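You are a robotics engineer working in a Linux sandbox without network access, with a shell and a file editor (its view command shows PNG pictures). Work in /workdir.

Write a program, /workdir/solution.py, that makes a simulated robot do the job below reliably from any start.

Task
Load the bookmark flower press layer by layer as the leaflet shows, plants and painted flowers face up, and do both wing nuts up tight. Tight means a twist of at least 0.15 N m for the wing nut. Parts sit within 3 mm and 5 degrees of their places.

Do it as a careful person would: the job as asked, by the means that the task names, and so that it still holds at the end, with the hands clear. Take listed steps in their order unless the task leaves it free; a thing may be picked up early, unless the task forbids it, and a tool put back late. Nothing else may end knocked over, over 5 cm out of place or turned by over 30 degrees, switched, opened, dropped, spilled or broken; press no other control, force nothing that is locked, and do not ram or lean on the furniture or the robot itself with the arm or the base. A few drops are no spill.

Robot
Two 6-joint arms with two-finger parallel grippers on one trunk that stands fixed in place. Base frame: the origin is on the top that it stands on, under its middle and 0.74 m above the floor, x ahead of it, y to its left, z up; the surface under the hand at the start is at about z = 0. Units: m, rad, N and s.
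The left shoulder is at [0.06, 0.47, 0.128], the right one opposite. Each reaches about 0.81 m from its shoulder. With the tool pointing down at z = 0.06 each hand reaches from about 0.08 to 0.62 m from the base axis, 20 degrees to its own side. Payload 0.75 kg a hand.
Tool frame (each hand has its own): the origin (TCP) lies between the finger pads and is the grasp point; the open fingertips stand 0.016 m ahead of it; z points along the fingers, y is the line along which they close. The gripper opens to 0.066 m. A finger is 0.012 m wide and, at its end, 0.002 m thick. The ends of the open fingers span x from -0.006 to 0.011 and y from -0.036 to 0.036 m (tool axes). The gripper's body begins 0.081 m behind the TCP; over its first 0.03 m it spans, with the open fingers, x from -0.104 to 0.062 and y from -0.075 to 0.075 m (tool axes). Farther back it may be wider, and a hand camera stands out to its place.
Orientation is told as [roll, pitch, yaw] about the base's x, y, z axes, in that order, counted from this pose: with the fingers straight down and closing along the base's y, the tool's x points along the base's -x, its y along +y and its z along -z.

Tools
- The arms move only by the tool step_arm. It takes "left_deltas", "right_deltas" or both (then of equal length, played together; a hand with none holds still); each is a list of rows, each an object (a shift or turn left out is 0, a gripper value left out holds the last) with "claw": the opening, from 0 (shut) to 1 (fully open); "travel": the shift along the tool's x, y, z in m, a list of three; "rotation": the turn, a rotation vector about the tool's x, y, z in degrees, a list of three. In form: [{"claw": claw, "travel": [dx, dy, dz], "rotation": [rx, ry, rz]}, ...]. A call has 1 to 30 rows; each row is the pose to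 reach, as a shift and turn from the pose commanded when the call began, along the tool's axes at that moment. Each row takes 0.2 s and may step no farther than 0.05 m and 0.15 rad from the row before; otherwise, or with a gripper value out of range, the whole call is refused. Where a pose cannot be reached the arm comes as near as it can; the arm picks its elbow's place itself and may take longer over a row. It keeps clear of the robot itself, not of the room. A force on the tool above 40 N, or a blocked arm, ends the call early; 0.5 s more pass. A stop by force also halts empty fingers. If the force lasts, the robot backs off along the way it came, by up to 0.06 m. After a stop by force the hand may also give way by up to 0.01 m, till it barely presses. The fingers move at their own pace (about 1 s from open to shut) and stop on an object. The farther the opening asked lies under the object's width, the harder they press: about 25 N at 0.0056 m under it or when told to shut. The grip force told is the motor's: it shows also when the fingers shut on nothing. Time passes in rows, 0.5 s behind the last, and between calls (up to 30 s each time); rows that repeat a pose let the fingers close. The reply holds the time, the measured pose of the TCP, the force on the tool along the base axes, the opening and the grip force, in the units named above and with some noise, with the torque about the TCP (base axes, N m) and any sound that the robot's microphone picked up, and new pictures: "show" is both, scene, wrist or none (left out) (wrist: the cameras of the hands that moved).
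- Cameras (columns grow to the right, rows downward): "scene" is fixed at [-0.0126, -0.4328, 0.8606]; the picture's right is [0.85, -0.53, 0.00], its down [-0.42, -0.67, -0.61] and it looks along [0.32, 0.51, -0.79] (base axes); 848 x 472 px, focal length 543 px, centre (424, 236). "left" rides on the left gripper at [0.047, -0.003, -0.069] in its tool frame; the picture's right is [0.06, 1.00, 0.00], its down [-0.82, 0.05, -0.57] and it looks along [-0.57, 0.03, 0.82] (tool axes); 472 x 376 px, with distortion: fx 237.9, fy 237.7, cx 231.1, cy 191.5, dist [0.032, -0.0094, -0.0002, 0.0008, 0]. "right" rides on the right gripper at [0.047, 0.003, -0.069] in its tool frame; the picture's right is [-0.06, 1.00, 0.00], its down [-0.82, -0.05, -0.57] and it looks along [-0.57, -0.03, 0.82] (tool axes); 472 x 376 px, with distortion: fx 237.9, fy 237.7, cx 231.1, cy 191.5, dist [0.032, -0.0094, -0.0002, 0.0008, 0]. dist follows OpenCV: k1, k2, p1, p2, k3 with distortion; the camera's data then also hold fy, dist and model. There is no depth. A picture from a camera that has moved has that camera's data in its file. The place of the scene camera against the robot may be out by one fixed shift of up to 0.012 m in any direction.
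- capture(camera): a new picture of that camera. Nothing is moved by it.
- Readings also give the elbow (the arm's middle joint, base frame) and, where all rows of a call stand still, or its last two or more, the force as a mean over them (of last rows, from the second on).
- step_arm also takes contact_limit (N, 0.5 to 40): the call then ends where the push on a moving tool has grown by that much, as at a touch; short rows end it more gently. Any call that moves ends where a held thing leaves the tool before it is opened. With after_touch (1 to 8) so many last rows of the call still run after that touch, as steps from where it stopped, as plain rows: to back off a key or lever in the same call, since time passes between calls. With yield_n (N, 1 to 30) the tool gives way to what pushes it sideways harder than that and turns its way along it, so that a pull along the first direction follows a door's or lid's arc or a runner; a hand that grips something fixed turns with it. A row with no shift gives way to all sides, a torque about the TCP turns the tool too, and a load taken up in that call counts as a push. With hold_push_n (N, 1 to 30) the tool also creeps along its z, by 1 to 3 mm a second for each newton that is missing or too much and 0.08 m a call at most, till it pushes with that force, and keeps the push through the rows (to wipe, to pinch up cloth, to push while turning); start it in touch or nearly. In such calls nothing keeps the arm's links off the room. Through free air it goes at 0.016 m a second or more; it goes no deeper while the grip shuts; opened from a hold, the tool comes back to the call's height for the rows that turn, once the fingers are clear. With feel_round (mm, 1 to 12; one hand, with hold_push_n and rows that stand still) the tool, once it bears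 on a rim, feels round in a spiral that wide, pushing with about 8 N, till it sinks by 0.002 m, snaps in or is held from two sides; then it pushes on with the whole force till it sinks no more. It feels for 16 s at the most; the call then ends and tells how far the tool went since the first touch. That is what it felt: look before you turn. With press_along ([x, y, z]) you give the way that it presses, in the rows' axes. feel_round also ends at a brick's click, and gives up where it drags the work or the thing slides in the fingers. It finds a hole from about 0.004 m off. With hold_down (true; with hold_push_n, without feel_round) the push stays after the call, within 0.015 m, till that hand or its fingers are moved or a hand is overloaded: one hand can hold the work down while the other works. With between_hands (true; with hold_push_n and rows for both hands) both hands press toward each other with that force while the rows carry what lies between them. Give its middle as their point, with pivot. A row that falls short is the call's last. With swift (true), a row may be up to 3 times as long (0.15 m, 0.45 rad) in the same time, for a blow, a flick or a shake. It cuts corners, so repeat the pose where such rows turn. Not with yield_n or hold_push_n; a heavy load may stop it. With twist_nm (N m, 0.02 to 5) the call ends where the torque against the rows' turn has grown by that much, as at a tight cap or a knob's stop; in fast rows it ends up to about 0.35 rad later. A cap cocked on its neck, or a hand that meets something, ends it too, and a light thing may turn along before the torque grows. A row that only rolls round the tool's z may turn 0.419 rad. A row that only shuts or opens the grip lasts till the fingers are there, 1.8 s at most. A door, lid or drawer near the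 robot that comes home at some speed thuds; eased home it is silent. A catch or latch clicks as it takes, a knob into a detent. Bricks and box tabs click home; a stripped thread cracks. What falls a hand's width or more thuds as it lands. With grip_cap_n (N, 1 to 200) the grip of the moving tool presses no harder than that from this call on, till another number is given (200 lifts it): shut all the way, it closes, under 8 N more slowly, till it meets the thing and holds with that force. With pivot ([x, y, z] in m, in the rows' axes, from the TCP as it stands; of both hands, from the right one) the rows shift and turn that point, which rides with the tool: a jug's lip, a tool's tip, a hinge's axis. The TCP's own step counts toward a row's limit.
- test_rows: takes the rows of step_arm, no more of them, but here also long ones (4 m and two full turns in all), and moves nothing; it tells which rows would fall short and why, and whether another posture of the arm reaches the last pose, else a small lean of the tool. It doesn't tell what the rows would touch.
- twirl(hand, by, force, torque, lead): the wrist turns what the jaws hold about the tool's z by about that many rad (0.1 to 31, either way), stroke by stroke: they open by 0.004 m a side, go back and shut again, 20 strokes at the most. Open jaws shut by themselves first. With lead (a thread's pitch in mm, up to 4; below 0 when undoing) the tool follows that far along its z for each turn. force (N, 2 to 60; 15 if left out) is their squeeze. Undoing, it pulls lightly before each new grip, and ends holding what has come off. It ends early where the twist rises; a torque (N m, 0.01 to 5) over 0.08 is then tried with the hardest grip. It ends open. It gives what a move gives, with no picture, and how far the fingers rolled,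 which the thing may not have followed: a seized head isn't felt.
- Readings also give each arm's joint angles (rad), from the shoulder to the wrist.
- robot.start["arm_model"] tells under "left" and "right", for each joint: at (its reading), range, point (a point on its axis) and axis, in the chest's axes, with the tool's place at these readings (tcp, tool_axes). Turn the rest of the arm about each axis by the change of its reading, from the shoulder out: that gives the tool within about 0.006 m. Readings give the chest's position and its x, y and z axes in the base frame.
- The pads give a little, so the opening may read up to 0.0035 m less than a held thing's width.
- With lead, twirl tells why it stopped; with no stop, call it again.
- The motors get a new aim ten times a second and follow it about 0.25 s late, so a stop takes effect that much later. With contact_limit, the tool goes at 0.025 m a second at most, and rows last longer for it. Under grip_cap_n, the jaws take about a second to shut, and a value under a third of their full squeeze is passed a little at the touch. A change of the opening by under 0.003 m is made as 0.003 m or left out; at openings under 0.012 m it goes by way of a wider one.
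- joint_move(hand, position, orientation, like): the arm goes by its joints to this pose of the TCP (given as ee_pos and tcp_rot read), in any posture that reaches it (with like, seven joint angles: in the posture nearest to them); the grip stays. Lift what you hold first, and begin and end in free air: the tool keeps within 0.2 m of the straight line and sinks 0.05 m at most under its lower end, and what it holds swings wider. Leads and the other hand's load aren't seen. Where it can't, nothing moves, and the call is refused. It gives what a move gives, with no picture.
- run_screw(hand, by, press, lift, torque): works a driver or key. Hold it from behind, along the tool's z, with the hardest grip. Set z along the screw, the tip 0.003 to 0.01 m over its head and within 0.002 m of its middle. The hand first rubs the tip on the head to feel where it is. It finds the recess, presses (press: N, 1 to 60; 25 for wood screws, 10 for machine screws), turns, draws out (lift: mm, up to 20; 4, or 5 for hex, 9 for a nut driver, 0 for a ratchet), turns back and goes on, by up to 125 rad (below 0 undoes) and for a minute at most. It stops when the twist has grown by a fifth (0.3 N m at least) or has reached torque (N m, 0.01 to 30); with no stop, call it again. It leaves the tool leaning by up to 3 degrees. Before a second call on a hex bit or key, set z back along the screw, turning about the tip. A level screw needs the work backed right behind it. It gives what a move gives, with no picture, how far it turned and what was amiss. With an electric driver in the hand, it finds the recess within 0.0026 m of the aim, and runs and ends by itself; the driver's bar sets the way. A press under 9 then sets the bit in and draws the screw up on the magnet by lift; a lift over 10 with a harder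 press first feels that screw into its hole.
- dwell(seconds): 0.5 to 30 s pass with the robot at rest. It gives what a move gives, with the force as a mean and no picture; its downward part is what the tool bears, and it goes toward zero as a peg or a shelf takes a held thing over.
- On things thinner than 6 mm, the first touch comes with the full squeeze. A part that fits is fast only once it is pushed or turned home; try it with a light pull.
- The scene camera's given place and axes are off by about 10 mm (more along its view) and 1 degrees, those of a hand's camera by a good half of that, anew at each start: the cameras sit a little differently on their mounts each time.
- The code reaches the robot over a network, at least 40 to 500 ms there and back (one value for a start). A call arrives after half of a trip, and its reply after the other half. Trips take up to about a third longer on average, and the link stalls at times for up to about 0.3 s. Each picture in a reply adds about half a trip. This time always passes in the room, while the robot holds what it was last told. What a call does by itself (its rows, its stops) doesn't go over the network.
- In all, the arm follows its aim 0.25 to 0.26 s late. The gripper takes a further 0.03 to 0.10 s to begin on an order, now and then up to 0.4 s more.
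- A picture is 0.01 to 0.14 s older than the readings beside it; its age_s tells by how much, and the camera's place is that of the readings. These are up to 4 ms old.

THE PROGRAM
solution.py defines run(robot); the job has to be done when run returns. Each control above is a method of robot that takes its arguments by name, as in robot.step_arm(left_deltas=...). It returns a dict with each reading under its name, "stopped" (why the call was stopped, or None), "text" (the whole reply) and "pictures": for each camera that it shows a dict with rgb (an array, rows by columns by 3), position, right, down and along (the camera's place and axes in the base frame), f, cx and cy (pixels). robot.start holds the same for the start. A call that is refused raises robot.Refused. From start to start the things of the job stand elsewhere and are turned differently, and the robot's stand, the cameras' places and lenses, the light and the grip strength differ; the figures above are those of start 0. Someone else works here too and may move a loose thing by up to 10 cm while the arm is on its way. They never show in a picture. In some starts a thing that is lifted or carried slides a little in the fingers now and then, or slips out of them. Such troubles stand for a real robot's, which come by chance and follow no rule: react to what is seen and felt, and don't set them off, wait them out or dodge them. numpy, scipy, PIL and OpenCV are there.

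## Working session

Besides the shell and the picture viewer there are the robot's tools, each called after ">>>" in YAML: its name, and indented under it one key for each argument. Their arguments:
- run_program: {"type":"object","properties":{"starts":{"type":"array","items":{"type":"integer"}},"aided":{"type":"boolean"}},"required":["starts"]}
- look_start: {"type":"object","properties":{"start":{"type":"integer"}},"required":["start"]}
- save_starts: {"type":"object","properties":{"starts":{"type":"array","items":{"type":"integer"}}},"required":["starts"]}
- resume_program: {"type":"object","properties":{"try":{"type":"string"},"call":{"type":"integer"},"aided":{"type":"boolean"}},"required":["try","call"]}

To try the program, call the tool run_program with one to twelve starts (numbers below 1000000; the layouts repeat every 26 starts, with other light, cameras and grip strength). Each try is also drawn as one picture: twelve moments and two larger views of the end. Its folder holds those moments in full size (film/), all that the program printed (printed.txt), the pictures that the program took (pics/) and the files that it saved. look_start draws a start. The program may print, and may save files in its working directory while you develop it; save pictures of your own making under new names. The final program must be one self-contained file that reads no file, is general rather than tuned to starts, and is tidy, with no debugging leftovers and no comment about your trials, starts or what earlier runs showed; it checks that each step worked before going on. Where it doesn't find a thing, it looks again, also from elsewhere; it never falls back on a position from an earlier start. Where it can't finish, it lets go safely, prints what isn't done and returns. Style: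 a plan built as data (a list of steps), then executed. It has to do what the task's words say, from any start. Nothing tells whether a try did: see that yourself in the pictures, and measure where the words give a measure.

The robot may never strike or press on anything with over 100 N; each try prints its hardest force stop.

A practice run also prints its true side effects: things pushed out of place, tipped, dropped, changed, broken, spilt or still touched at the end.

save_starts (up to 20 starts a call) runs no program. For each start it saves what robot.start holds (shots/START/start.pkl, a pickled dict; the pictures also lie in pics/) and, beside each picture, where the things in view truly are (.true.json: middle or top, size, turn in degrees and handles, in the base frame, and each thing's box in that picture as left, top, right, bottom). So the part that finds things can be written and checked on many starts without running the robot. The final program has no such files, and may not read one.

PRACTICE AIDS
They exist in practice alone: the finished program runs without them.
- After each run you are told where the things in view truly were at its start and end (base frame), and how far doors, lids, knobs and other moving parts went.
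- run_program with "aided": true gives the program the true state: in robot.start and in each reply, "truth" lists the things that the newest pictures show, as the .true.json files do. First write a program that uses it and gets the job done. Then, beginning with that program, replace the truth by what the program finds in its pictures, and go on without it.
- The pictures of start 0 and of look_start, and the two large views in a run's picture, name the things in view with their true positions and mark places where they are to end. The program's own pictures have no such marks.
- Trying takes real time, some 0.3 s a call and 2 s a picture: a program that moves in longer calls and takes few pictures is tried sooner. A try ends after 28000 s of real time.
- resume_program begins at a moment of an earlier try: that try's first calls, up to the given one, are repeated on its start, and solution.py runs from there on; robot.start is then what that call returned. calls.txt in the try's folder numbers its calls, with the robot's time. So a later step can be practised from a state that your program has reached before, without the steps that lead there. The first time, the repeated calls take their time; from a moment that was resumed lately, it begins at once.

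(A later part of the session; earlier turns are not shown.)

```bash
cd /workdir; for r in 012 013 014 015 016; do echo "== $r"; grep -v " look \| settle \|held \[" runs/${r}_start3/trace.txt | cut -c1-190 | head -60; done
```

```text
== 012
c259 t0 way 1.0 heading 163.45806141957365
c260 t551 press [-14.8   0. ] 0.56 [-14.8   0. ] 90.73 0.59 [0.2 0.2 2.8]
c261 t553 press [-14.    0.2] 0.70 [-14.    0.2] 89.08 0.00 [ 1.2  1.2 12. ]
c269 t565 above [0.6 0.4 3.3] axis [ 16.2  -2.2 999.9] lag [-1.3 -7.6  1.6 -0.1 -0.8  9.9] q6 -1.903 gap 32.2 [1.9 2.6 4.4]
c273 t572 dipped [-1.  -0.6 -1. ] axis [ 27.5  10.8 999.6] lag [-1.2  3.9 -0.8 -1.9 -3.8  2.5] q6 -1.900 gap 32.2 [-0.1 -0.4  9.1]
c274 t0 seen [-0.  -0.8 -2.2] axis [ 29.4  60.9 997.7] lag [-1.2  3.9 -0.8 -1.9 -3.8  2.5] q6 -1.900 gap 32.2 [-0.1 -0.4  9.1]
c274 t0    TRUTH wing nut [0.222, 0.057, 0.013] 99.0 118 
c274 t0    TRUTH wing nut [0.362, -0.099, 0.075] 67.0 0 
c274 t0    TRUTH press base [0.361, -0.016, 0.038] -89.0 0 
c274 t0 STATE on saved at call 274
c275 t575 turned [ 0.3 -0.9 -4.1] axis [ 56.3   9.6 998.4] lag [-0.7 -1.3  1.   0.2  3.3  7.5] q6 -0.405 gap 32.0 [-0.6 -1.7  7.2]
c275 t575 [-0.09, 0.14, 0.03]
c275 t575 seen [ 0.1 -0.4 -3.2] axis [ 53.8   2.1 998.5] lag [-0.7 -1.3  1.   0.2  3.3  7.5] q6 -0.405 gap 32.0 [-0.6 -1.7  7.2]
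c275 t575    TRUTH wing nut [0.222, 0.057, 0.013] 99.0 118 
c275 t575    TRUTH wing nut [0.361, -0.099, 0.074] -18.0 0 
c275 t575    TRUTH press base [0.361, -0.016, 0.038] -89.0 0 
c276 t578 turned [ 0.7 -1.4 -3.8] axis [  3.2 -18.4 999.8] lag [ 2.5 -2.4  0.8  1.   1.1  4.4] q6 1.098 gap 32.0 [1.2 1.2 7.8]
c276 t578 [0.16, -0.05, 0.04]
c276 t578 seen [-0.5 -0.7 -0.9] axis [-20.4 -22.1 999.5] lag [ 2.5 -2.4  0.8  1.   1.1  4.4] q6 1.098 gap 32.0 [1.2 1.2 7.8]
c276 t578    TRUTH wing nut [0.222, 0.057, 0.013] 99.0 118 
c276 t578    TRUTH wing nut [0.361, -0.099, 0.074] -104.0 0 
c276 t578    TRUTH press base [0.361, -0.016, 0.038] -89.0 0 
c277 t580 turned [ 0.  -0.6 -1.8] axis [-24.1  60.2 997.9] lag [ 1.7 -2.7 -1.6  1.  -4.1  8.6] q6 2.594 gap 32.2 [-1.  -2.6  5.6]
c277 t580 [-0.21, -0.05, 0.09]
c277 t580 seen [ 0.1 -0.9 -2.6] axis [-13.8  14.3 999.8] lag [ 1.7 -2.7 -1.6  1.  -4.1  8.6] q6 2.594 gap 32.2 [-1.  -2.6  5.6]
c277 t580    TRUTH wing nut [0.222, 0.057, 0.013] 99.0 118 
c277 t580    TRUTH wing nut [0.361, -0.099, 0.074] 171.0 0 
c277 t580    TRUTH press base [0.361, -0.016, 0.038] -89.0 0 
c277 t580 STATE turned saved at call 277
== 013
c277 t0 start [ 0.2 -1.8 15.9] axis [ -21.2  -27.4 -999.4] q6 2.594 gap 32.2 [-1.  -2.6  5.6]
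c278 t599 NOTE twirl the grip shut on nothing ['fingers rolled: 0.0', 'strokes: 0', 'stopped: the grip shut on nothing']
c278 t599 time: 598.7
left_ee_pos: [0.2944, 0.3469, 0.1957]
left_tcp_rot: [0.024, -0.052, -0.047]
left_contact_force: [0.0, 0.8, 0.7]
left_mean force: [0.09, -0.06, 0.03]
left_torque: [0.01, 0.0, 0.0]
left_finger_gap: 0.066
left_grip_force: 0.1
left_joint angles: [0.518, -0.328, 0.0, 2.019, -0.047, 1.415, 0.478]
left_elbow: [0.025, 0.4902, 0.431]
right_ee_pos: [0.3587, -0.0969, 0.0815]
right_tcp_rot: [-0.021, 0.01, -0.784]
right_contact_force: [1.2, 0.5, 0.5]
right_mean force: [0.88, 0.92, 0.18]
right_torque: [0.03, -0.15, 0.04]
right_finger_gap: 0.0129
right_grip_force: 14.4
right_joint angles: [0.89, 0.492, 0.0, 1.361, 0.014, 1.309, 1.669]
right_elbow: [0.1821, -0.319, 0.3642]
chest position: [-0.0001, 0.0, 0.1279]
chest axes: [[1.0, 0.0, 0.0], [0.0, 1.0, 0.0], [0.0, 0.0, 1.0]]
fingers rolled: 0.0
strokes: 0
stopped: the grip shut on nothing
c278 t599 twirled [-1.1 -1.9 13.2] axis [ -32.1  -27.6 -999.1] q6 1.670 gap 12.9 [1.2 0.5 0.5]
c279 t0    TRUTH wing nut [0.222, 0.057, 0.013] 99.0 118 
c279 t0    TRUTH wing nut [0.36, -0.1, 0.074] 167.0 0 
c279 t0    TRUTH press base [0.36, -0.017, 0.038] -90.0 0 
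c280 t645 NOTE twirl the arm has no room for the strokes ['fingers rolled: 2.391', 'strokes: 5', 'stopped: the arm has no room for the strokes']
c280 t645 time: 645.0
left_ee_pos: [0.2944, 0.3469, 0.1958]
left_tcp_rot: [0.024, -0.052, -0.047]
left_contact_force: [-0.8, -0.8, 0.6]
left_torque: [0.01, -0.03, -0.02]
left_finger_gap: 0.066
left_grip_force: 0.1
left_joint angles: [0.518, -0.328, 0.0, 2.019, -0.047, 1.415, 0.478]
left_elbow: [0.025, 0.4902, 0.431]
right_ee_pos: [0.3585, -0.0975, 0.0816]
right_tcp_rot: [-0.036, -0.014, -1.792]
right_contact_force: [1.1, 1.6, -0.1]
right_torque: [0.02, -0.14, 0.08]
right_finger_gap: 0.0126
right_grip_force: 13.4
right_joint angles: [0.885, 0.494, 0.0, 1.358, 0.028, 1.318, 2.669]
right_elbow: [0.183, -0.3192, 0.3639]
chest position: [-0.0001, 0.0, 0.1279]
chest axes: [[1.0, 0.0, 0.0], [0.0, 1.0, 0.0], [0.0, 0.0, 1.0]]
fingers rolled: 2.391
strokes: 5
stopped: the arm has no room for the strokes
c280 t645 twirled [-1.3 -2.4 13. ] axis [ -49.2  -25.3 -998.5] q6 2.669 gap 12.6 [ 1.1  1.6 -0.1]
c281 t0    TRUTH wing nut [0.222, 0.057, 0.013] 99.0 118 
c281 t0    TRUTH wing nut [0.359, -0.1, 0.074] 68.0 0 
c281 t0    TRUTH press base [0.36, -0.017, 0.038] -90.0 0 
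c282 t729 NOTE twirl the grip shut on nothing ['fingers rolled: 3.142', 'strokes: 4', 'stopped: the grip shut on nothing']
c282 t729 time: 729.4
left_ee_pos: [0.2944, 0.3469, 0.1958]
== 014
c260 t552 press [-15.1  -0. ] 0.82 [-15.6   0.2] 90.04 1.00 [0.8 0.3 9.4]
c278 t581 dipped [ 1.4  0.1 18.9] axis [-2.  -2.4] lag [-1.6  2.2 -5.6  1.4 -0.6  0.8] roll -2.598 gap 32.2 [-0.6 -0.2  8.8] twist -0.03
c279 t585 turned [ 0.6  0.9 17.8] axis [-3.3 -4.4] lag [-3.9 -1.3 -3.5  0.4 -2.1  1.5] roll 1.569 gap 32.2 [-2.9 -2.3  5.7] twist 0.06
c281 t588    TRUTH wing nut [0.222, 0.057, 0.013] 99.0 118 
c281 t588    TRUTH wing nut [0.361, -0.097, 0.074] -125.0 0 
c281 t588    TRUTH press base [0.362, -0.014, 0.038] -91.0 0 
c289 t604 gripped 0.0575 off [ 0.6  1.4 -0.7  5.  -1.5  0.1]
c292 t610 back [ 1.5  0.1 17.8] axis [-4.1 -4.4] lag [ -1.4 -17.4  -3.8   2.1  -1.8  -3.1] roll -1.568 gap 43.2 [ 0.7  0.7 -0.7] twist -0.07
c292 t610 on bolt [-14.5 -82.2  65.5] -124 0.96
c292 t610    TRUTH wing nut [0.222, 0.057, 0.013] 99.0 118 
c292 t610    TRUTH wing nut [0.361, -0.097, 0.074] -124.0 0 
c292 t610    TRUTH press base [0.361, -0.014, 0.038] -90.0 0 
c294 t613 gripped [ 1.2  0.  17.8] axis [-6.9 -4.7] lag [-0.9 -9.4 -3.1  0.  -4.1 -2. ] roll -1.569 gap 32.2 [1.6 2.8 5. ] twist -0.03
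c295 t617 turned [ 0.8  0.8 17.2] axis [-4.1 -4.3] lag [ -3.1 -10.3  -3.8   0.4  -0.5   2.3] roll 1.568 gap 32.2 [-2.  -2.3  0.9] twist -0.00
c299 t624 back [ 1.5  0.6 17.3] axis [-6.  -0.9] lag [ -0.8 -17.6  -3.4  -2.    0.3  -6.4] roll -1.564 gap 43.2 [2.6 3.8 1.3] twist -0.05
c299 t624 on bolt [-14.5 -82.4  65.1] 56 0.95
c299 t624    TRUTH wing nut [0.222, 0.057, 0.013] 99.0 118 
c299 t624    TRUTH wing nut [0.361, -0.097, 0.073] 56.0 0 
c299 t624    TRUTH press base [0.361, -0.014, 0.038] -90.0 0 
c307 t636 gripped [ 1.8  0.7 19.1] axis [-3.3 -3.3] lag [ 3.3 -9.3 -7.8  1.7 -5.3  0.6] roll -1.591 gap 32.2 [-0.1  0.1  4.2] twist 0.01
c308 t640 turned [ 2.8  0.6 18.7] axis [-0.6 -5.2] lag [  4.1 -11.7  -5.    3.5  -5.4   3.3] roll 1.567 gap 32.2 [ -8.9 -11.8  -0.6] twist 0.06
c312 t647 back [ 1.9  1.8 18.9] axis [-1.8 -1.8] lag [  2.5 -16.5  -5.1   2.2  -4.2  -4.5] roll -1.566 gap 43.2 [-3.7 -7.6 -2.4] twist -0.06
c312 t647 on bolt [-13.3 -82.   64.5] -125 0.96
c312 t647    TRUTH wing nut [0.222, 0.057, 0.013] 99.0 118 
c312 t647    TRUTH wing nut [0.362, -0.097, 0.073] -125.0 0 
c312 t647    TRUTH press base [0.361, -0.014, 0.038] -90.0 0 
c317 t654 gripped [ 1.3  0.3 16.7] axis [-7.  -1.6] lag [ -2.5 -11.5  -5.8  -2.2   1.   -2.7] roll -1.577 gap 32.2 [2.  3.4 3.9] twist -0.02
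c318 t658 turned [ 1.   0.5 16.4] axis [-6.2 -2.2] lag [ -3.3 -11.9  -6.1  -2.8   1.8   4.4] roll 1.566 gap 32.2 [-5.2 -6.1 -0.8] twist 0.04
c322 t666 back [ 1.8 -0.4 17. ] axis [-7.7 -4.9] lag [ -1.  -19.6  -4.6  -2.1  -3.4  -3.2] roll -1.568 gap 43.2 [-0.4 -0.8 -0.9] twist 0.00
c322 t666 on bolt [-14.8 -82.5  64. ] 54 0.98
c322 t666    TRUTH wing nut [0.222, 0.057, 0.013] 99.0 118 
c322 t666    TRUTH wing nut [0.36, -0.098, 0.072] 55.0 0 
c322 t666    TRUTH press base [0.361, -0.015, 0.038] -90.0 0 
c326 t672 gripped [ 0.3  1.  17.5] axis [-4.8 -4.6] lag [  1.8 -11.4  -5.    0.   -2.3   1. ] roll -1.568 gap 32.2 [-2.  -2.8  1.7] twist 0.02
c327 t676 turned [ 1.4  0.1 17.2] axis [-3.  -8.6] lag [  3.5 -13.3  -2.9   2.4  -4.5   6.8] roll 1.564 gap 32.2 [-3.5 -5.7  0.6] twist 0.07
c331 t683 back [ 0.2  0.9 17. ] axis [-5.3 -6.2] lag [  0.7 -18.7  -3.7   2.2  -2.4  -8.5] roll -1.562 gap 43.2 [ 1.2  1.2 -1.4] twist -0.05
c331 t683 on bolt [-15.1 -82.5  63.4] -125 0.98
c331 t683    TRUTH wing nut [0.222, 0.057, 0.013] 99.0 118 
c331 t683    TRUTH wing nut [0.36, -0.097, 0.072] -125.0 0 
c331 t683    TRUTH press base [0.36, -0.014, 0.038] -90.0 0 
c333 t686 gripped [ 0.1  0.9 17. ] axis [-8.6 -3.6] lag [  2.3 -11.4  -4.1  -2.1  -2.3   1.2] roll -1.572 gap 32.2 [0.3 1.2 2.8] twist -0.01
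c334 t690 turned [ 1.5 -0.4 16.6] axis [-3.2 -7.9] lag [  3.7 -11.6  -5.1   3.5  -1.    7.7] roll 1.563 gap 32.2 [-5.  -6.4 -0.3] twist 0.08
c338 t697 back [-0.2  0.3 17. ] axis [-6.8 -8.8] lag [  0.9 -18.6  -5.4   2.1  -4.6  -3.4] roll -1.567 gap 43.2 [1.9 2.5 1.1] twist 0.01
c338 t697 on bolt [-15.  -82.5  63. ] 55 0.95
c338 t697    TRUTH wing nut [0.222, 0.057, 0.013] 99.0 118 
c338 t697    TRUTH wing nut [0.36, -0.097, 0.071] 56.0 0 
c338 t697    TRUTH press base [0.361, -0.014, 0.038] -90.0 0 
c341 t702 gripped [ 1.2  0.3 16.4] axis [-7.1 -8.8] lag [ -2.3 -12.6  -9.6   1.9  -4.9  -1.4] roll -1.588 gap 32.2 [-10.9 -12.6  -4.4] twist -0.03
c342 t706 turned [ 2.7  0.5 16.1] axis [-6.7 -5.1] lag [  1.  -14.9  -7.   -1.8  -2.3  13. ] roll 1.558 gap 32.2 [4.  3.6 5.2] twist 0.08
c346 t714 back [ 2.9  0.6 16.3] axis [-4.1 -4.6] lag [ -0.2 -18.2  -7.5   2.1  -0.9  -1.9] roll -1.569 gap 43.2 [-0.2 -0.2 -0.9] twist 0.02
c346 t714 on bolt [-13.1 -82.2  62.5] -125 0.98
c346 t714    TRUTH wing nut [0.222, 0.057, 0.013] 99.0 118 
c346 t714    TRUTH wing nut [0.362, -0.097, 0.071] -125.0 0 
c346 t714    TRUTH press base [0.362, -0.014, 0.038] -90.0 0 
c348 t717 gripped [ 2.7  0.3 16.4] axis [-5.7 -3.3] lag [  0.7 -11.4  -9.3   0.   -0.4  -0.4] roll -1.570 gap 32.2 [-5.7 -5.7 -0.1] twist 0.01
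c349 t721 turned [ 2.6  0.2 16.1] axis [-5.2 -7.4] lag [ -0.2 -13.6  -6.9   1.5  -3.5   1.9] roll 1.569 gap 32.2 [-1.9 -3.4 -0.5] twist 0.01
c353 t728 back [ 2.4  0.9 16.9] axis [-7.6 -4.2] lag [  0.6 -18.2  -6.1  -2.1  -4.5  -1.9] roll -1.569 gap 43.2 [-6.3 -5.6 -3.5] twist -0.02
c353 t728 on bolt [-13.3 -82.3  61.9] 55 0.98
c353 t728    TRUTH wing nut [0.222, 0.057, 0.013] 99.0 118 
c353 t728    TRUTH wing nut [0.362, -0.097, 0.07] 56.0 0 
== 015
c376 t770 gripped [ 2.1  0.1 14.2] lag [ -0.6 -12.2  -2.    1.9  -3.4  -0. ] roll -1.586 gap 32.0 [3.7 3.3 4.3] twist -0.04 other [-14.9  80.   60.2] [-0.3  0.6  5.8]
c377 t772 step [ 2.1  0.1 14.2] lag [ -0.5 -11.7  -3.    1.7  -2.3   4.1] roll -1.440 gap 32.0 [3.9 4.6 3.6] twist 0.04 other [-14.9  80.   60.2] [ 0.4 -0.3  5.4]
c378 t774 step [ 2.1  0.1 14.2] lag [ -0.  -11.4  -3.5   0.4  -1.6   3.9] roll -1.290 gap 32.0 [3.9 4.6 5.6] twist 0.03 other [-14.8  80.   60.2] [-0.1  0.2  4.6]
c379 t776 step [ 2.2  0.2 14.1] lag [ -0.1 -10.9  -4.7   0.6   0.6   3.8] roll -1.139 gap 32.0 [4.3 4.7 6.5] twist -0.00 other [-14.8  80.   60.2] [-0.8  0.3  5.4]
c380 t778 step [ 2.2  0.2 14.1] lag [ -1.1 -10.4  -5.5   2.9   1.6   6.2] roll -0.992 gap 32.0 [3.7 4.9 5.5] twist 0.06 other [-14.8  80.   60.2] [ 0.6 -0.5  5.6]
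c381 t780 step [ 2.1  0.1 14.1] lag [ -0.4 -10.8  -4.8   1.1   0.    3.4] roll -0.839 gap 32.0 [-3.7 -5.3  0. ] twist 0.01 other [-14.8  80.   60.2] [ 0.1 -0.8  6. ]
c382 t782 step [ 2.1  0.2 14. ] lag [ -1.  -12.1  -2.9   2.3  -2.    6.4] roll -0.692 gap 32.0 [4.5 5.  6.1] twist 0.01 other [-14.8  80.   60.2] [0.2 1.1 6.1]
c383 t784 step [ 2.1  0.2 14. ] lag [ -0.5 -10.8  -5.2   0.9   0.9   5.4] roll -0.541 gap 32.0 [4.  4.3 4.8] twist 0.04 other [-14.8  80.   60.2] [-0.8  0.4  5.6]
c384 t787 step [ 2.   0.2 14. ] lag [ -1.3 -10.4  -5.8   2.3   1.4   4.2] roll -0.390 gap 32.0 [-5.4 -6.1  0.6] twist 0.05 other [-14.8  80.   60.2] [ 0.3 -0.3  6.3]
c385 t789 step [ 2.   0.2 13.9] lag [ -0.6 -10.9  -5.4   0.6   0.9   7.4] roll -0.243 gap 32.0 [3.8 4.9 4.3] twist 0.02 other [-14.8  80.   60.2] [ 0.7 -0.1  4.2]
c386 t790 step [ 2.   0.2 13.9] lag [ -0.3 -10.6  -5.8  -0.2   1.5   7. ] roll -0.093 gap 32.0 [3.6 4.7 4.8] twist -0.03 other [-14.8  80.   60.2] [ 0.8 -0.4  6.3]
c387 t792 step [ 2.   0.2 13.8] lag [ -1.3 -10.2  -6.8   2.2   2.9   6.3] roll 0.058 gap 32.0 [5.3 4.5 5.5] twist 0.05 other [-14.8  80.   60.2] [0.9 0.9 5.3]
c388 t794 step [ 1.7  0.1 14. ] lag [ -0.6 -10.9  -4.9  -0.3  -0.9   7.7] roll 0.207 gap 32.0 [3.2 4.5 4.2] twist 0.04 other [-14.9  80.   60.2] [ 0.3 -0.3  5.8]
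c389 t796 step [ 1.7  0.1 14. ] lag [ -1.1 -10.1  -6.2   0.8   0.8   5.9] roll 0.358 gap 32.0 [2.8 4.3 4.1] twist 0.06 other [-14.9  80.   60.2] [0.6 0.5 4.9]
c390 t799 step [ 1.7  0.1 14. ] lag [ -0.9 -10.3  -6.    0.2   0.6   8.3] roll 0.506 gap 32.0 [3.3 3.8 4.2] twist 0.08 other [-14.9  80.   60.2] [0.5 1.  6. ]
c391 t801 step [ 1.7  0.1 13.9] lag [ -0.6 -10.1  -6.6  -0.5   1.4   2.7] roll 0.662 gap 32.0 [2.9 3.2 4.1] twist 0.07 other [-14.9  80.   60.2] [0.2 0.2 6.7]
c392 t803 step [ 1.7  0.2 13.9] lag [ -1.4 -10.3  -6.2   1.1   1.4   3.5] roll 0.811 gap 32.0 [3.4 4.2 4.4] twist 0.06 other [-14.9  80.   60.2] [0.4 0.  5.1]
c393 t805 step [ 1.7  0.1 13.9] lag [-1.  -9.4 -7.8  0.3  3.1 13.2] roll 0.951 gap 32.0 [-0.7 -1.5  1.2] twist 0.09 other [-14.9  80.   60.2] [0.8 0.  5.8]
c394 t807 step [ 1.6  0.2 13.9] lag [-1.9 -9.3 -7.9  2.1  3.5  2.7] roll 1.112 gap 32.0 [3.2 4.7 3.8] twist 0.07 other [-14.9  80.   60.2] [0.1 0.9 5.3]
c395 t809 step [ 1.5  0.1 13.9] lag [-2.3 -9.6 -7.4  2.9  2.1  0. ] roll 1.264 gap 32.0 [-5.1 -6.3  0.6] twist 0.03 other [-14.9  80.   60.2] [0.6 0.2 5.5]
c396 t811 step [ 1.5  0.1 13.8] lag [-1.5 -9.3 -8.3  0.9  3.4  6.4] roll 1.408 gap 32.0 [3.4 4.2 3.9] twist 0.01 other [-14.9  80.   60.2] [-0.5  0.3  6. ]
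c397 t813 step [ 1.4  0.1 13.8] lag [ -2.2 -10.1  -7.    2.4   1.5   2.2] roll 1.562 gap 32.0 [-5.7 -8.2 -1.1] twist 0.03 other [-14.9  79.9  60.2] [ 1.3 -0.1  5.1]
c398 t815 step [ 1.4  0.1 13.8] lag [-2.2 -9.6 -7.7  2.4  2.4 10.2] roll 1.704 gap 32.0 [2.4 1.8 2.8] twist 0.04 other [-15.   79.9  60.2] [0.3 0.5 5.6]
c399 t817 step [ 1.5  0.1 13.8] lag [ -0.8 -10.   -7.2  -0.8   2.1  11.6] roll 1.853 gap 32.0 [1.6 2.1 3. ] twist 0.02 other [-15.   80.   60.2] [0.5 1.5 5.3]
c400 t819 step [ 1.4  0.1 13.7] lag [-1.3 -9.6 -8.2  0.1  3.1  9.8] roll 2.005 gap 32.0 [1.8 1.8 3.7] twist 0.06 other [-15.   80.   60.2] [0.1 0.1 5.6]
c401 t821 step [ 1.4  0.1 13.7] lag [ -1.5 -10.8  -6.1   0.8   0.5  11.4] roll 2.153 gap 32.0 [1.  0.8 3.5] twist 0.03 other [-15.   80.   60.2] [0.2 0.3 4.8]
c402 t823 step [ 1.4  0.1 13.7] lag [ -1.8 -10.4  -6.8   1.5   1.4  11. ] roll 2.303 gap 32.0 [4.5 3.3 4.3] twist 0.01 other [-14.9  80.   60.2] [0.1 0.4 5.8]
c403 t825 step [ 1.3  0.  13.7] lag [ -2.4 -10.   -7.5   2.9   1.6   3.9] roll 2.460 gap 32.0 [-4.3 -6.1  0.2] twist 0.01 other [-15.   80.   60.2] [ 0.6 -0.5  6.1]
c404 t827 step [ 1.3  0.  13.6] lag [ -2.5 -10.6  -6.9   3.3   0.9   7.7] roll 2.607 gap 32.0 [0.8 1.2 2.7] twist 0.06 other [-15.   80.   60.2] [-0.2  0.6  5.9]
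c405 t829 step [ 1.3  0.  13.6] lag [-2.2 -9.6 -8.5  2.5  2.9 13.3] roll 2.751 gap 32.0 [1.6 2.  3. ] twist 0.10 other [-14.9  80.   60.2] [ 0.5 -0.1  5.6]
c406 t830 eased [ 1.3  0.  13.6] lag [-2.2 -9.6 -8.5  2.6  2.9 -2. ] roll 2.753 gap 32.0 [0.8 1.  2.5] twist 0.03 other [-14.9  80.   60.2] [-0.2 -0.1  5.9]
c408 t0    TRUTH painted top board [0.36, -0.015, 0.053] -90.0 0 
c408 t0    TRUTH wing nut [0.222, 0.057, 0.013] 99.0 118 
c408 t0    TRUTH wing nut [0.361, -0.098, 0.069] 167.0 0 
c408 t0    TRUTH press base [0.361, -0.015, 0.038] -90.0 0 
== 016
c376 t770 gripped [ 2.1  0.1 14.2] lag [ -0.6 -12.2  -2.    1.9  -3.4  -0. ] roll -1.586 gap 32.0 [3.7 3.3 4.3] twist -0.04 other [-14.9  80.   60.2] [-0.3  0.6  5.8]
c378 t781 turned [ 2.   0.5 13.6] lag [ -0.5 -12.6  -3.5  -0.7   0.5   9.2] roll 1.562 gap 32.0 [3.3 3.7 3.7] twist 0.03 other [-14.9  80.   60.2] [-0.1  0.2  4.7]
c382 t788 back [ 1.8  0.4 13.9] lag [ -0.4 -19.1  -3.7   0.1  -0.4  -8.5] roll -1.562 gap 43.0 [-0.5 -0.3 -1.5] twist -0.02 other [-15.   79.9  60.2] [-0.4  0.5  5.1]
c382 t788 on bolt [-13.9 -82.5  60.4] -125 0.96
c382 t788    TRUTH painted top board [0.36, -0.015, 0.053] -90.0 0 
c382 t788    TRUTH washer [0.361, 0.068, 0.06] -133.0 0 
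c382 t788    TRUTH washer [0.361, -0.098, 0.06] -43.0 0 
c382 t788    TRUTH wing nut [0.222, 0.057, 0.013] 99.0 118 
c382 t788    TRUTH wing nut [0.361, -0.097, 0.069] -125.0 0 
c382 t788    TRUTH press base [0.361, -0.014, 0.038] -90.0 0 
c384 t791 gripped [ 1.5  0.2 14. ] lag [  0.2 -12.2  -3.1  -2.1  -2.9   1.8] roll -1.573 gap 32.0 [0.7 2.1 2.8] twist -0.03 other [-15.1  79.9  60.2] [-0.3  0.9  4.7]
c386 t802 turned [ 1.7  0.2 13.4] lag [  0.1 -12.3  -5.2  -1.8   1.1  13.2] roll 1.558 gap 32.0 [0.7 0.1 0.1] twist 0.08 other [-14.9  80.   60.1] [0.4 0.8 5.6]
c390 t809 back [ 1.4 -0.5 13.8] lag [ -0.8 -19.3  -4.9   2.1  -5.   -4.4] roll -1.566 gap 43.0 [-3.9 -4.9 -2.4] twist -0.02 other [-15.1  79.9  60.1] [-0.4  0.2  5.9]
c390 t809 on bolt [-14.6 -82.7  60. ] 56 0.96
c390 t809    TRUTH painted top board [0.36, -0.015, 0.053] -90.0 0 
c390 t809    TRUTH washer [0.361, 0.068, 0.06] -133.0 0 
c390 t809    TRUTH washer [0.36, -0.098, 0.059] -44.0 0 
c390 t809    TRUTH wing nut [0.222, 0.057, 0.013] 99.0 118 
c390 t809    TRUTH wing nut [0.361, -0.098, 0.068] 56.0 0 
c390 t809    TRUTH press base [0.361, -0.015, 0.038] -90.0 0 
c393 t814 gripped [ 0.2  0.6 14. ] lag [  1.1 -12.2  -6.    1.8  -3.1  -2.8] roll -1.591 gap 32.0 [-6.  -8.9  0. ] twist 0.01 other [-15.1  79.9  60.1] [-1.1  0.3  6. ]
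c394 t824 NOTE step_arm stopped in row 27 (right hand): the torque grew by the amount asked; the commanded pose is now the measured one ['stopped in row 27 (right hand): the torque grew by t
c394 t824 the right arm stopped: stopped in row 27 (right hand): the torque grew by the amount asked; the commanded pose is now the measured one [ 1.4  0.2 13.9] lag [0. 0. 0. 0. 0. 0.] roll
c394 t824 turned [ 1.4  0.2 13.9] lag [0. 0. 0. 0. 0. 0.] roll 0.865 gap 32.0 [-2.5 -3.8  0.2] twist -0.07 other [-15.1  79.9  60.2] [ 1.7 -2.1  1.7]
c394 t824 STATE snug saved at call 394
c395 t826 step [ 1.3  0.2 13.9] lag [-0.2  0.2 -0.4  0.   0.2 20.8] roll 0.869 gap 32.0 [-3.8 -3.7  1.1] twist 0.08 other [-15.   79.8  60.2] [ 2.1 -1.6  2. ]
c396 t0    nut in hand yaw 85.1 [-14.9 -82.7  59.3] 0.8695652173913043
c396 t0    TRUTH painted top board [0.36, -0.015, 0.052] -90.0 0 
c396 t0    TRUTH wing nut [0.222, 0.057, 0.013] 99.0 118 
c396 t0    TRUTH wing nut [0.36, -0.098, 0.068] -80.0 0 
c396 t0    TRUTH press base [0.36, -0.015, 0.038] -90.0 0 
c397 t828 step [ 1.1  0.2 13.9] lag [-0.4  0.5 -0.8  0.2  0.4 28.5] roll 0.886 gap 32.0 [-3.6 -4.3  0.6] twist 0.10 other [-15.   79.8  60.2] [ 1.1 -1.6  2.3]
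c398 t830 step [ 1.   0.2 13.9] lag [-0.8 -0.8  1.3  0.9 -2.6 32.9] roll 0.907 gap 32.0 [-3.6 -4.6  0.2] twist 0.16 other [-15.   79.8  60.2] [ 1.1 -1.2  1.4]
c399 t831 step [ 1.3  0.2 13.8] lag [ 0.4 -0.8  1.  -1.1 -1.3 40.7] roll 0.924 gap 31.7 [2.2 3.3 2.5] twist 0.25 other [-15.   79.8  60.1] [ 2.3 -0.7  0.5]
c400 t833 step [ 1.1  0.2 13.9] lag [ 0.  -0.3  0.4 -0.8 -1.1 39.2] roll 0.951 gap 31.7 [-3.1 -4.5 -0.2] twist 0.18 other [-15.   79.8  60.2] [ 2.5 -0.6  1.2]
c401 t0    nut in hand yaw 82.6 [-15.1 -82.6  59.3] 0.8695652173913043
c401 t0    TRUTH painted top board [0.36, -0.015, 0.052] -90.0 0 
c401 t0    TRUTH wing nut [0.222, 0.057, 0.013] 99.0 118 
c401 t0    TRUTH wing nut [0.36, -0.098, 0.068] -82.0 0 
c401 t0    TRUTH press base [0.36, -0.015, 0.038] -90.0 0 
c402 t835 step [ 1.3  0.2 13.9] lag [ 0.2 -0.6  1.  -0.5 -1.3 31.4] roll 0.984 gap 31.7 [-3.7 -3.9  0.1] twist 0.17 other [-14.9  79.9  60.2] [ 0.9 -0.8  1.4]
c403 t837 step [ 1.3  0.2 13.9] lag [-0.3 -0.2  0.3  0.6 -0.4 25.6] roll 1.014 gap 31.7 [5.9 5.9 3.2] twist 0.18 other [-14.9  79.9  60.1] [ 1.  -0.5  1.4]
c404 t838 step [ 1.2  0.2 13.9] lag [-0.1 -0.3  0.5 -0.  -0.9 27.9] roll 1.037 gap 31.5 [-3.  -3.5 -1. ] twist 0.10 other [-14.9  79.9  60.2] [ 1.2 -0.6  1.4]
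c405 t840 step [ 1.1  0.2 13.9] lag [-0.4 -0.1  0.1  0.2 -0.7 30.5] roll 1.059 gap 31.5 [-3.1 -4.  -0.2] twist 0.11 other [-14.9  79.9  60.2] [0.7 0.  0.7]
c406 t0    nut in hand yaw 76.5 [-15.2 -82.6  59.5] 0.8059701492537313
c406 t0    TRUTH painted top board [0.36, -0.015, 0.052] -90.0 0 
c406 t0    TRUTH wing nut [0.222, 0.057, 0.013] 99.0 118 
c406 t0    TRUTH wing nut [0.36, -0.098, 0.068] -82.0 0 
c406 t0    TRUTH press base [0.36, -0.015, 0.038] -90.0 0 
c407 t842 step [ 1.5  0.1 13.8] lag [ 0.3 -0.6  1.   0.5 -1.  21.1] roll 1.094 gap 31.3 [-3.3 -5.3  0.4] twist 0.08 other [-14.9  79.9  60.2] [ 0.1 -0.4  1.9]
c408 t843 step [ 1.4  0.1 13.8] lag [ 0.4 -0.7  1.1 -0.2 -1.4 25.4] roll 1.114 gap 31.3 [-2.2 -3.9 -0.3] twist 0.04 other [-14.9  79.9  60.2] [ 0.1 -0.8  1.9]
c409 t845 step [ 2.2 -0.1 13.7] lag [ 1.8 -2.   2.6  0.  -1.5 18.8] roll 1.146 gap 30.8 [5.2 6.1 3.4] twist 0.06 other [-14.9  79.9  60.1] [ 0.6 -0.7  1.2]
c410 t847 step [ 1.9  0.1 13.6] lag [ 1.5 -1.5  1.8 -1.1 -0.5 13.8] roll 1.176 gap 30.1 [-1.5 -1.5  0.6] twist -0.02 other [-15.   79.9  60.2] [-0.1 -0.2  1.1]
c411 t0    nut in hand yaw -80.5 [-15.1 -82.5  59.6] 0.2903225806451613
c411 t0    TRUTH painted top board [0.36, -0.015, 0.052] -90.0 0 
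c411 t0    TRUTH wing nut [0.222, 0.057, 0.013] 99.0 118 
c411 t0    TRUTH wing nut [0.36, -0.098, 0.068] -81.0 0 
c411 t0    TRUTH press base [0.36, -0.015, 0.038] -90.0 0 
c412 t849 step [ 2.2 -0.2 13.9] lag [ 2.1 -1.5  2.1  0.5 -1.4 12.9] roll 1.202 gap 29.9 [-3.4 -4.9 -0.6] twist -0.06 other [-15.   79.8  60.2] [ 0.1 -0.2  0.7]
c413 t850 step [ 4.7 -3.5 14.2] lag [ 8.9 -0.6  1.4  4.5 -5.5 12.6] roll 1.227 gap 20.2 [-0.1 -7.6  3. ] twist 0.00 other [-14.8  80.3  60.1] [-0.5  0.9  3.6]
```

```bash
cd /workdir; grep -v " look \| settle \|TRUTH" runs/019_start5/trace.txt | cut -c1-250 | head -90
```

```text
c2 t0 noted [('card', [-100.0, 255.0, 21.0]), ('blotter', [90.0, 255.0, 21.0]), ('fern sheet', [-5.0, 255.0, 21.0])]
c4 t0 noted [('card', [90.0, -255.0, 21.0]), ('blotter', [-100.0, -255.0, 21.0]), ('washer', [-115.0, -26.0, 19.0])]
c4 t0 === STEP ('lay', 'card', 0)
c6 t16 noted [('card', [-17.0, 9.0, 36.0]), ('top board', [86.0, 12.0, 20.0]), ('washer', [-115.0, -25.0, 19.0]), ('washer', [-115.0, 25.0, 19.0])]
c7 t21 noted [('card', [-16.0, 5.0, 32.0]), ('card', [90.0, -254.0, 21.0]), ('blotter', [-100.0, -254.0, 21.0]), ('pansy sheet', [-5.0, -255.0, 21.0])]
c9 t29 noted [('card', [-100.0, 255.0, 21.0]), ('card', [-18.0, 14.0, 28.0]), ('top board', [78.0, 31.0, 23.0]), ('fern sheet', [-5.0, 255.0, 21.0]), ('washer', [-115.0, 25.0, 19.0])]
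c10 t32 grasp card left [-100.1  255.    21. ] -89.9892488423012 held [-59.   0.   7.] cost 0.00
c14 t39 gripped 0.0535 off [-0.7  0.5 -1.6  6.4  1.7 -4.4]
c15 t41 held [ 0.2 -0.4  0.3 -0.3 -5.2 -4.8] 0.93
c16 t45 held [0.105 0.029 0.138 0.748 0.757 0.143] 0.87
c16 t45 press [-15.1  -0. ] 0.94 [-15.2   0.1] 90.04 0.60 [0.1 0.1 1.3]
c18 t48 held [ 0.1  0.1 -0.1 11.1  0.4  0.2] 0.91
c20 t0 held [-0.1 -0.  -0.  -1.1  0.9  0.2] 0.85
c23 t0 held [-0.2 -0.   0.1 -4.5  0.8 -0.3] 0.85
c23 t0 entry [ 0.2 -0.8 -4.5 -0.4 -0.8 -7.1] [-1.2  1.1  3. ]
c24 t57 lower [-0.1 -0.  18.7  8.2  4.9  5. ] [ 12.1 -16.   -1.8]
c25 t58 lower [ 0.2 -1.  13.7 -2.4  0.1 -6.9] [  6.4 -10.    1. ]
c26 t60 lower [-0.3 -0.2 -1.5 -0.9  0.3  0.9] [ 5.  -8.1  9. ]
c28 t65 in place? [ 0.302 -0.198  0.    -0.758 -0.195  0.001] 0.54 card
c28 t65 press [-15.3  -0.2] 0.54 [-15.1  -0.1] 89.96 0.85 [0.1 0.2 1.2]
c28 t65 STATE 1 saved at call 28
c28 t65 === STEP ('lay', 'pansy sheet', 0)
c30 t74 noted [('card', [-15.0, -19.0, 29.0]), ('card', [90.0, -255.0, 21.0]), ('top board', [86.0, 12.0, 20.0]), ('blotter', [-100.0, -255.0, 21.0])]
c31 t77 noted [('card', [-16.0, -1.0, 30.0]), ('washer', [-115.0, -25.0, 19.0]), ('washer', [-115.0, 25.0, 19.0])]
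c33 t87 noted [('card', [-16.0, 1.0, 30.0]), ('top board', [86.0, 12.0, 20.0]), ('washer', [-115.0, -25.0, 19.0]), ('washer', [-115.0, 25.0, 19.0])]
c34 t92 noted [('blotter', [90.0, 255.0, 21.0]), ('fern sheet', [-5.0, 255.0, 21.0]), ('washer', [-115.0, 25.0, 19.0])]
c36 t98 noted [('card', [90.0, -255.0, 21.0]), ('blotter', [-100.0, -255.0, 21.0]), ('washer', [-115.0, -25.0, 19.0])]
c37 t103 noted [('blotter', [-100.0, -255.0, 21.0]), ('pansy sheet', [-5.0, -255.0, 21.0]), ('washer', [-115.0, -25.0, 19.0]), ('washer', [-115.0, 25.0, 19.0])]
c38 t107 noted [('card', [-15.0, -16.0, 30.0]), ('card', [90.0, -255.0, 21.0]), ('top board', [86.0, 12.0, 20.0]), ('blotter', [-100.0, -255.0, 21.0])]
c39 t111 noted [('card', [-16.0, -1.0, 30.0]), ('washer', [-115.0, -25.0, 19.0]), ('washer', [-115.0, 25.0, 19.0])]
c41 t120 noted [('card', [-16.0, 1.0, 30.0]), ('top board', [86.0, 12.0, 20.0]), ('washer', [-115.0, -25.0, 19.0]), ('washer', [-115.0, 25.0, 19.0])]
c42 t126 noted [('blotter', [90.0, 255.0, 21.0]), ('fern sheet', [-5.0, 255.0, 21.0]), ('washer', [-115.0, 23.0, 16.0])]
c44 t131 noted [('card', [90.0, -255.0, 21.0]), ('blotter', [-100.0, -255.0, 21.0]), ('washer', [-115.0, -26.0, 19.0])]
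c45 t137 noted [('blotter', [-100.0, -255.0, 21.0]), ('washer', [-115.0, 25.0, 19.0]), ('washer', [-115.0, -25.0, 19.0])]
c47 t146 noted [('washer', [-115.0, 25.0, 19.0]), ('washer', [-115.0, -25.0, 19.0])]
c48 t152 noted [('top board', [86.0, 12.0, 20.0]), ('blotter', [90.0, 255.0, 21.0]), ('fern sheet', [-5.0, 255.0, 21.0]), ('washer', [-115.0, 25.0, 19.0])]
c50 t158 noted [('top board', [86.0, 12.0, 20.0]), ('card', [94.0, -256.0, 18.0]), ('washer', [-115.0, -25.0, 19.0])]
c51 t164 noted [('card', [90.0, -255.0, 21.0]), ('blotter', [-100.0, -255.0, 21.0])]
c53 t173 noted [('card', [-15.0, 10.0, 35.0]), ('blotter', [90.0, 255.0, 21.0]), ('fern sheet', [-5.0, 255.0, 21.0])]
c54 t177 noted [('washer', [-115.0, 26.0, 19.0])]
c56 t187 noted [('blotter', [-100.0, -255.0, 21.0]), ('washer', [-115.0, -26.0, 19.0])]
c57 t193 noted [('card', [90.0, -255.0, 21.0]), ('card', [-15.0, -17.0, 30.0]), ('blotter', [-100.0, -255.0, 21.0]), ('washer', [-115.0, -26.0, 19.0])]
c59 t199 noted [('blotter', [90.0, 255.0, 21.0]), ('fern sheet', [-5.0, 255.0, 21.0]), ('washer', [-115.0, 25.0, 19.0])]
c59 t199 TROUBLE no pansy sheet is to be seen
c65 t211 press [-15.4   0.2] 0.66 [-15.3  -0.2] 89.95 0.65 [0.1 0.2 1.6]
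c66 t213 noted [('card', [-16.0, -2.0, 30.0]), ('washer', [-115.0, 25.0, 19.0]), ('washer', [-115.0, -25.0, 19.0])]
c68 t223 noted [('card', [-16.0, 2.0, 30.0]), ('top board', [86.0, 12.0, 20.0]), ('washer', [-115.0, -25.0, 19.0]), ('washer', [-115.0, 25.0, 19.0])]
c69 t228 noted [('blotter', [90.0, 255.0, 21.0]), ('fern sheet', [-5.0, 255.0, 21.0]), ('washer', [-115.0, 25.0, 19.0])]
c71 t234 noted [('card', [90.0, -255.0, 21.0]), ('blotter', [-100.0, -255.0, 21.0]), ('washer', [-115.0, -25.0, 19.0])]
c72 t239 noted [('blotter', [-100.0, -255.0, 21.0]), ('pansy sheet', [-5.0, -255.0, 21.0]), ('washer', [-115.0, 25.0, 19.0]), ('washer', [-115.0, -25.0, 19.0])]
c73 t244 noted [('card', [-15.0, -16.0, 30.0]), ('card', [90.0, -255.0, 21.0]), ('top board', [86.0, 12.0, 20.0]), ('blotter', [-100.0, -255.0, 21.0]), ('pansy sheet', [-5.0, -255.0, 21.0])]
c74 t247 grasp pansy sheet right [  -5. -255.   21.] 89.99378340166241 held [-59.   0.   7.] cost 0.00
c79 t255 gripped 0.0535 off [ 0.3 -0.4  0.6  1.1 -0.9  6.3]
c80 t257 held [-0.  -0.1  0.2 -3.7 -5.1 -6.4] 0.95
c81 t261 held [ 0.047 -0.003  0.022  0.73  -0.212  0.194] 0.91
c81 t261 press [-15.1   0.5] 0.76 [-15.4   0.3] 89.78 0.51 [0.1 0.1 1.4]
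c83 t264 held [-0.   0.   0.   1.5  0.5 -0.2] 0.90
c97 t0 held [-0.  -0.   0.1 -2.1  1.4 -0.1] 0.91
c99 t0 held [-0.  -0.  -0.1 -1.4 -1.3  0.4] 0.88
c99 t0 entry [-0.9 -1.1 -6.3 -1.4 -1.1 -9.7] [-6.3 -9.  -0.1]
c100 t286 lower [-1.   0.5 17.1 -6.4  2.  -4. ] [13.1 16.  -0.6]
c101 t288 lower [ 0.2  0.3  9.8 -2.5  3.9 -0.7] [0.6 2.6 4.6]
c102 t290 lower [-0.7  0.4 -0.2  1.5  0.9  3.7] [2.3 3.  3.9]
c104 t294 in place? [-0.9  0.5  0.  -0.3  0.5  0. ] 0.89 None
c104 t294 TROUBLE the pansy sheet does not lie in its place
c110 t302 press [-15.7   0.3] 0.35 [-15.8   0.7] 89.59 0.65 [0.1 0.2 1.6]
c111 t307 press [-15.   -0.5] 0.57 [-15.3  -0.1] 90.04 0.83 [0.1 0.2 1.4]
c112 t311 noted [('washer', [-115.0, -25.0, 19.0]), ('washer', [-115.0, 25.0, 19.0])]
c114 t321 noted [('top board', [86.0, 12.0, 20.0]), ('pansy sheet', [-16.0, 2.0, 33.0]), ('washer', [-115.0, -25.0, 19.0]), ('washer', [-115.0, 25.0, 19.0])]
c115 t325 noted [('card', [90.0, -255.0, 21.0]), ('blotter', [-100.0, -254.0, 21.0]), ('pansy sheet', [-16.0, 1.0, 32.0])]
c116 t327 grasp pansy sheet left [-16.    0.7  31.2] -89.9190514880075 held [-59.   0.   7.] cost 0.26
c119 t333 gripped 0.0578 off [-0.5 -0.4 -0.9  1.8  3.   0. ]
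c119 t333 TROUBLE the fingers did not close on the part
c126 t349 press [-16.8  -0.4] 0.33 [-16.5  -0.3] 90.35 0.63 [0.1 0.2 1.4]
c127 t353 press [-16.4  -1.2] 0.51 [-16.2  -0.8] 90.50 0.83 [0.1 0.2 1.4]
c128 t358 noted [('washer', [-115.0, -25.0, 19.0]), ('washer', [-115.0, 25.0, 19.0])]
c130 t367 noted [('top board', [86.0, 12.0, 20.0]), ('pansy sheet', [-17.0, 1.0, 33.0]), ('washer', [-115.0, -25.0, 19.0]), ('washer', [-115.0, 25.0, 19.0])]
c131 t371 noted [('card', [90.0, -254.0, 21.0]), ('blotter', [-100.0, -254.0, 21.0]), ('pansy sheet', [-17.0, 0.0, 32.0])]
c132 t375 grasp pansy sheet left [-16.8   0.1  31.2] -89.51615552520131 held [-59.   0.   7.] cost 0.25
c138 t384 gripped 0.0578 off [ 0.1  0.5 -2.4  1.6 -1.9  1.8]
c138 t384 TROUBLE the fingers did not close on the part
c145 t399 press [-17.5   0.2] 0.30 [-17.8  -0.2] 90.15 0.82 [0.1 0.2 1.3]
c146 t404 press [-16.4   3.6] 0.48 [-14.5   4.7] 91.41 0.40 [0.3 0.6 5.4]
c147 t408 noted [('pansy sheet', [-18.0, 0.0, 32.0]), ('washer', [-115.0, -25.0, 19.0]), ('washer', [-115.0, 25.0, 19.0])]
c149 t417 noted [('card', [90.0, -254.0, 21.0]), ('blotter', [-100.0, -254.0, 21.0]), ('pansy sheet', [-18.0, 1.0, 32.0])]
c150 t420 grasp pansy sheet left [-17.6   0.6  31.3] -89.29729238371918 held [-59.   0.   7.] cost 0.52
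c155 t428 gripped 0.0578 off [-0.4  0.2 -1.2  5.2  2.9 -6.7]
c155 t428 TROUBLE the fingers did not close on the part
```

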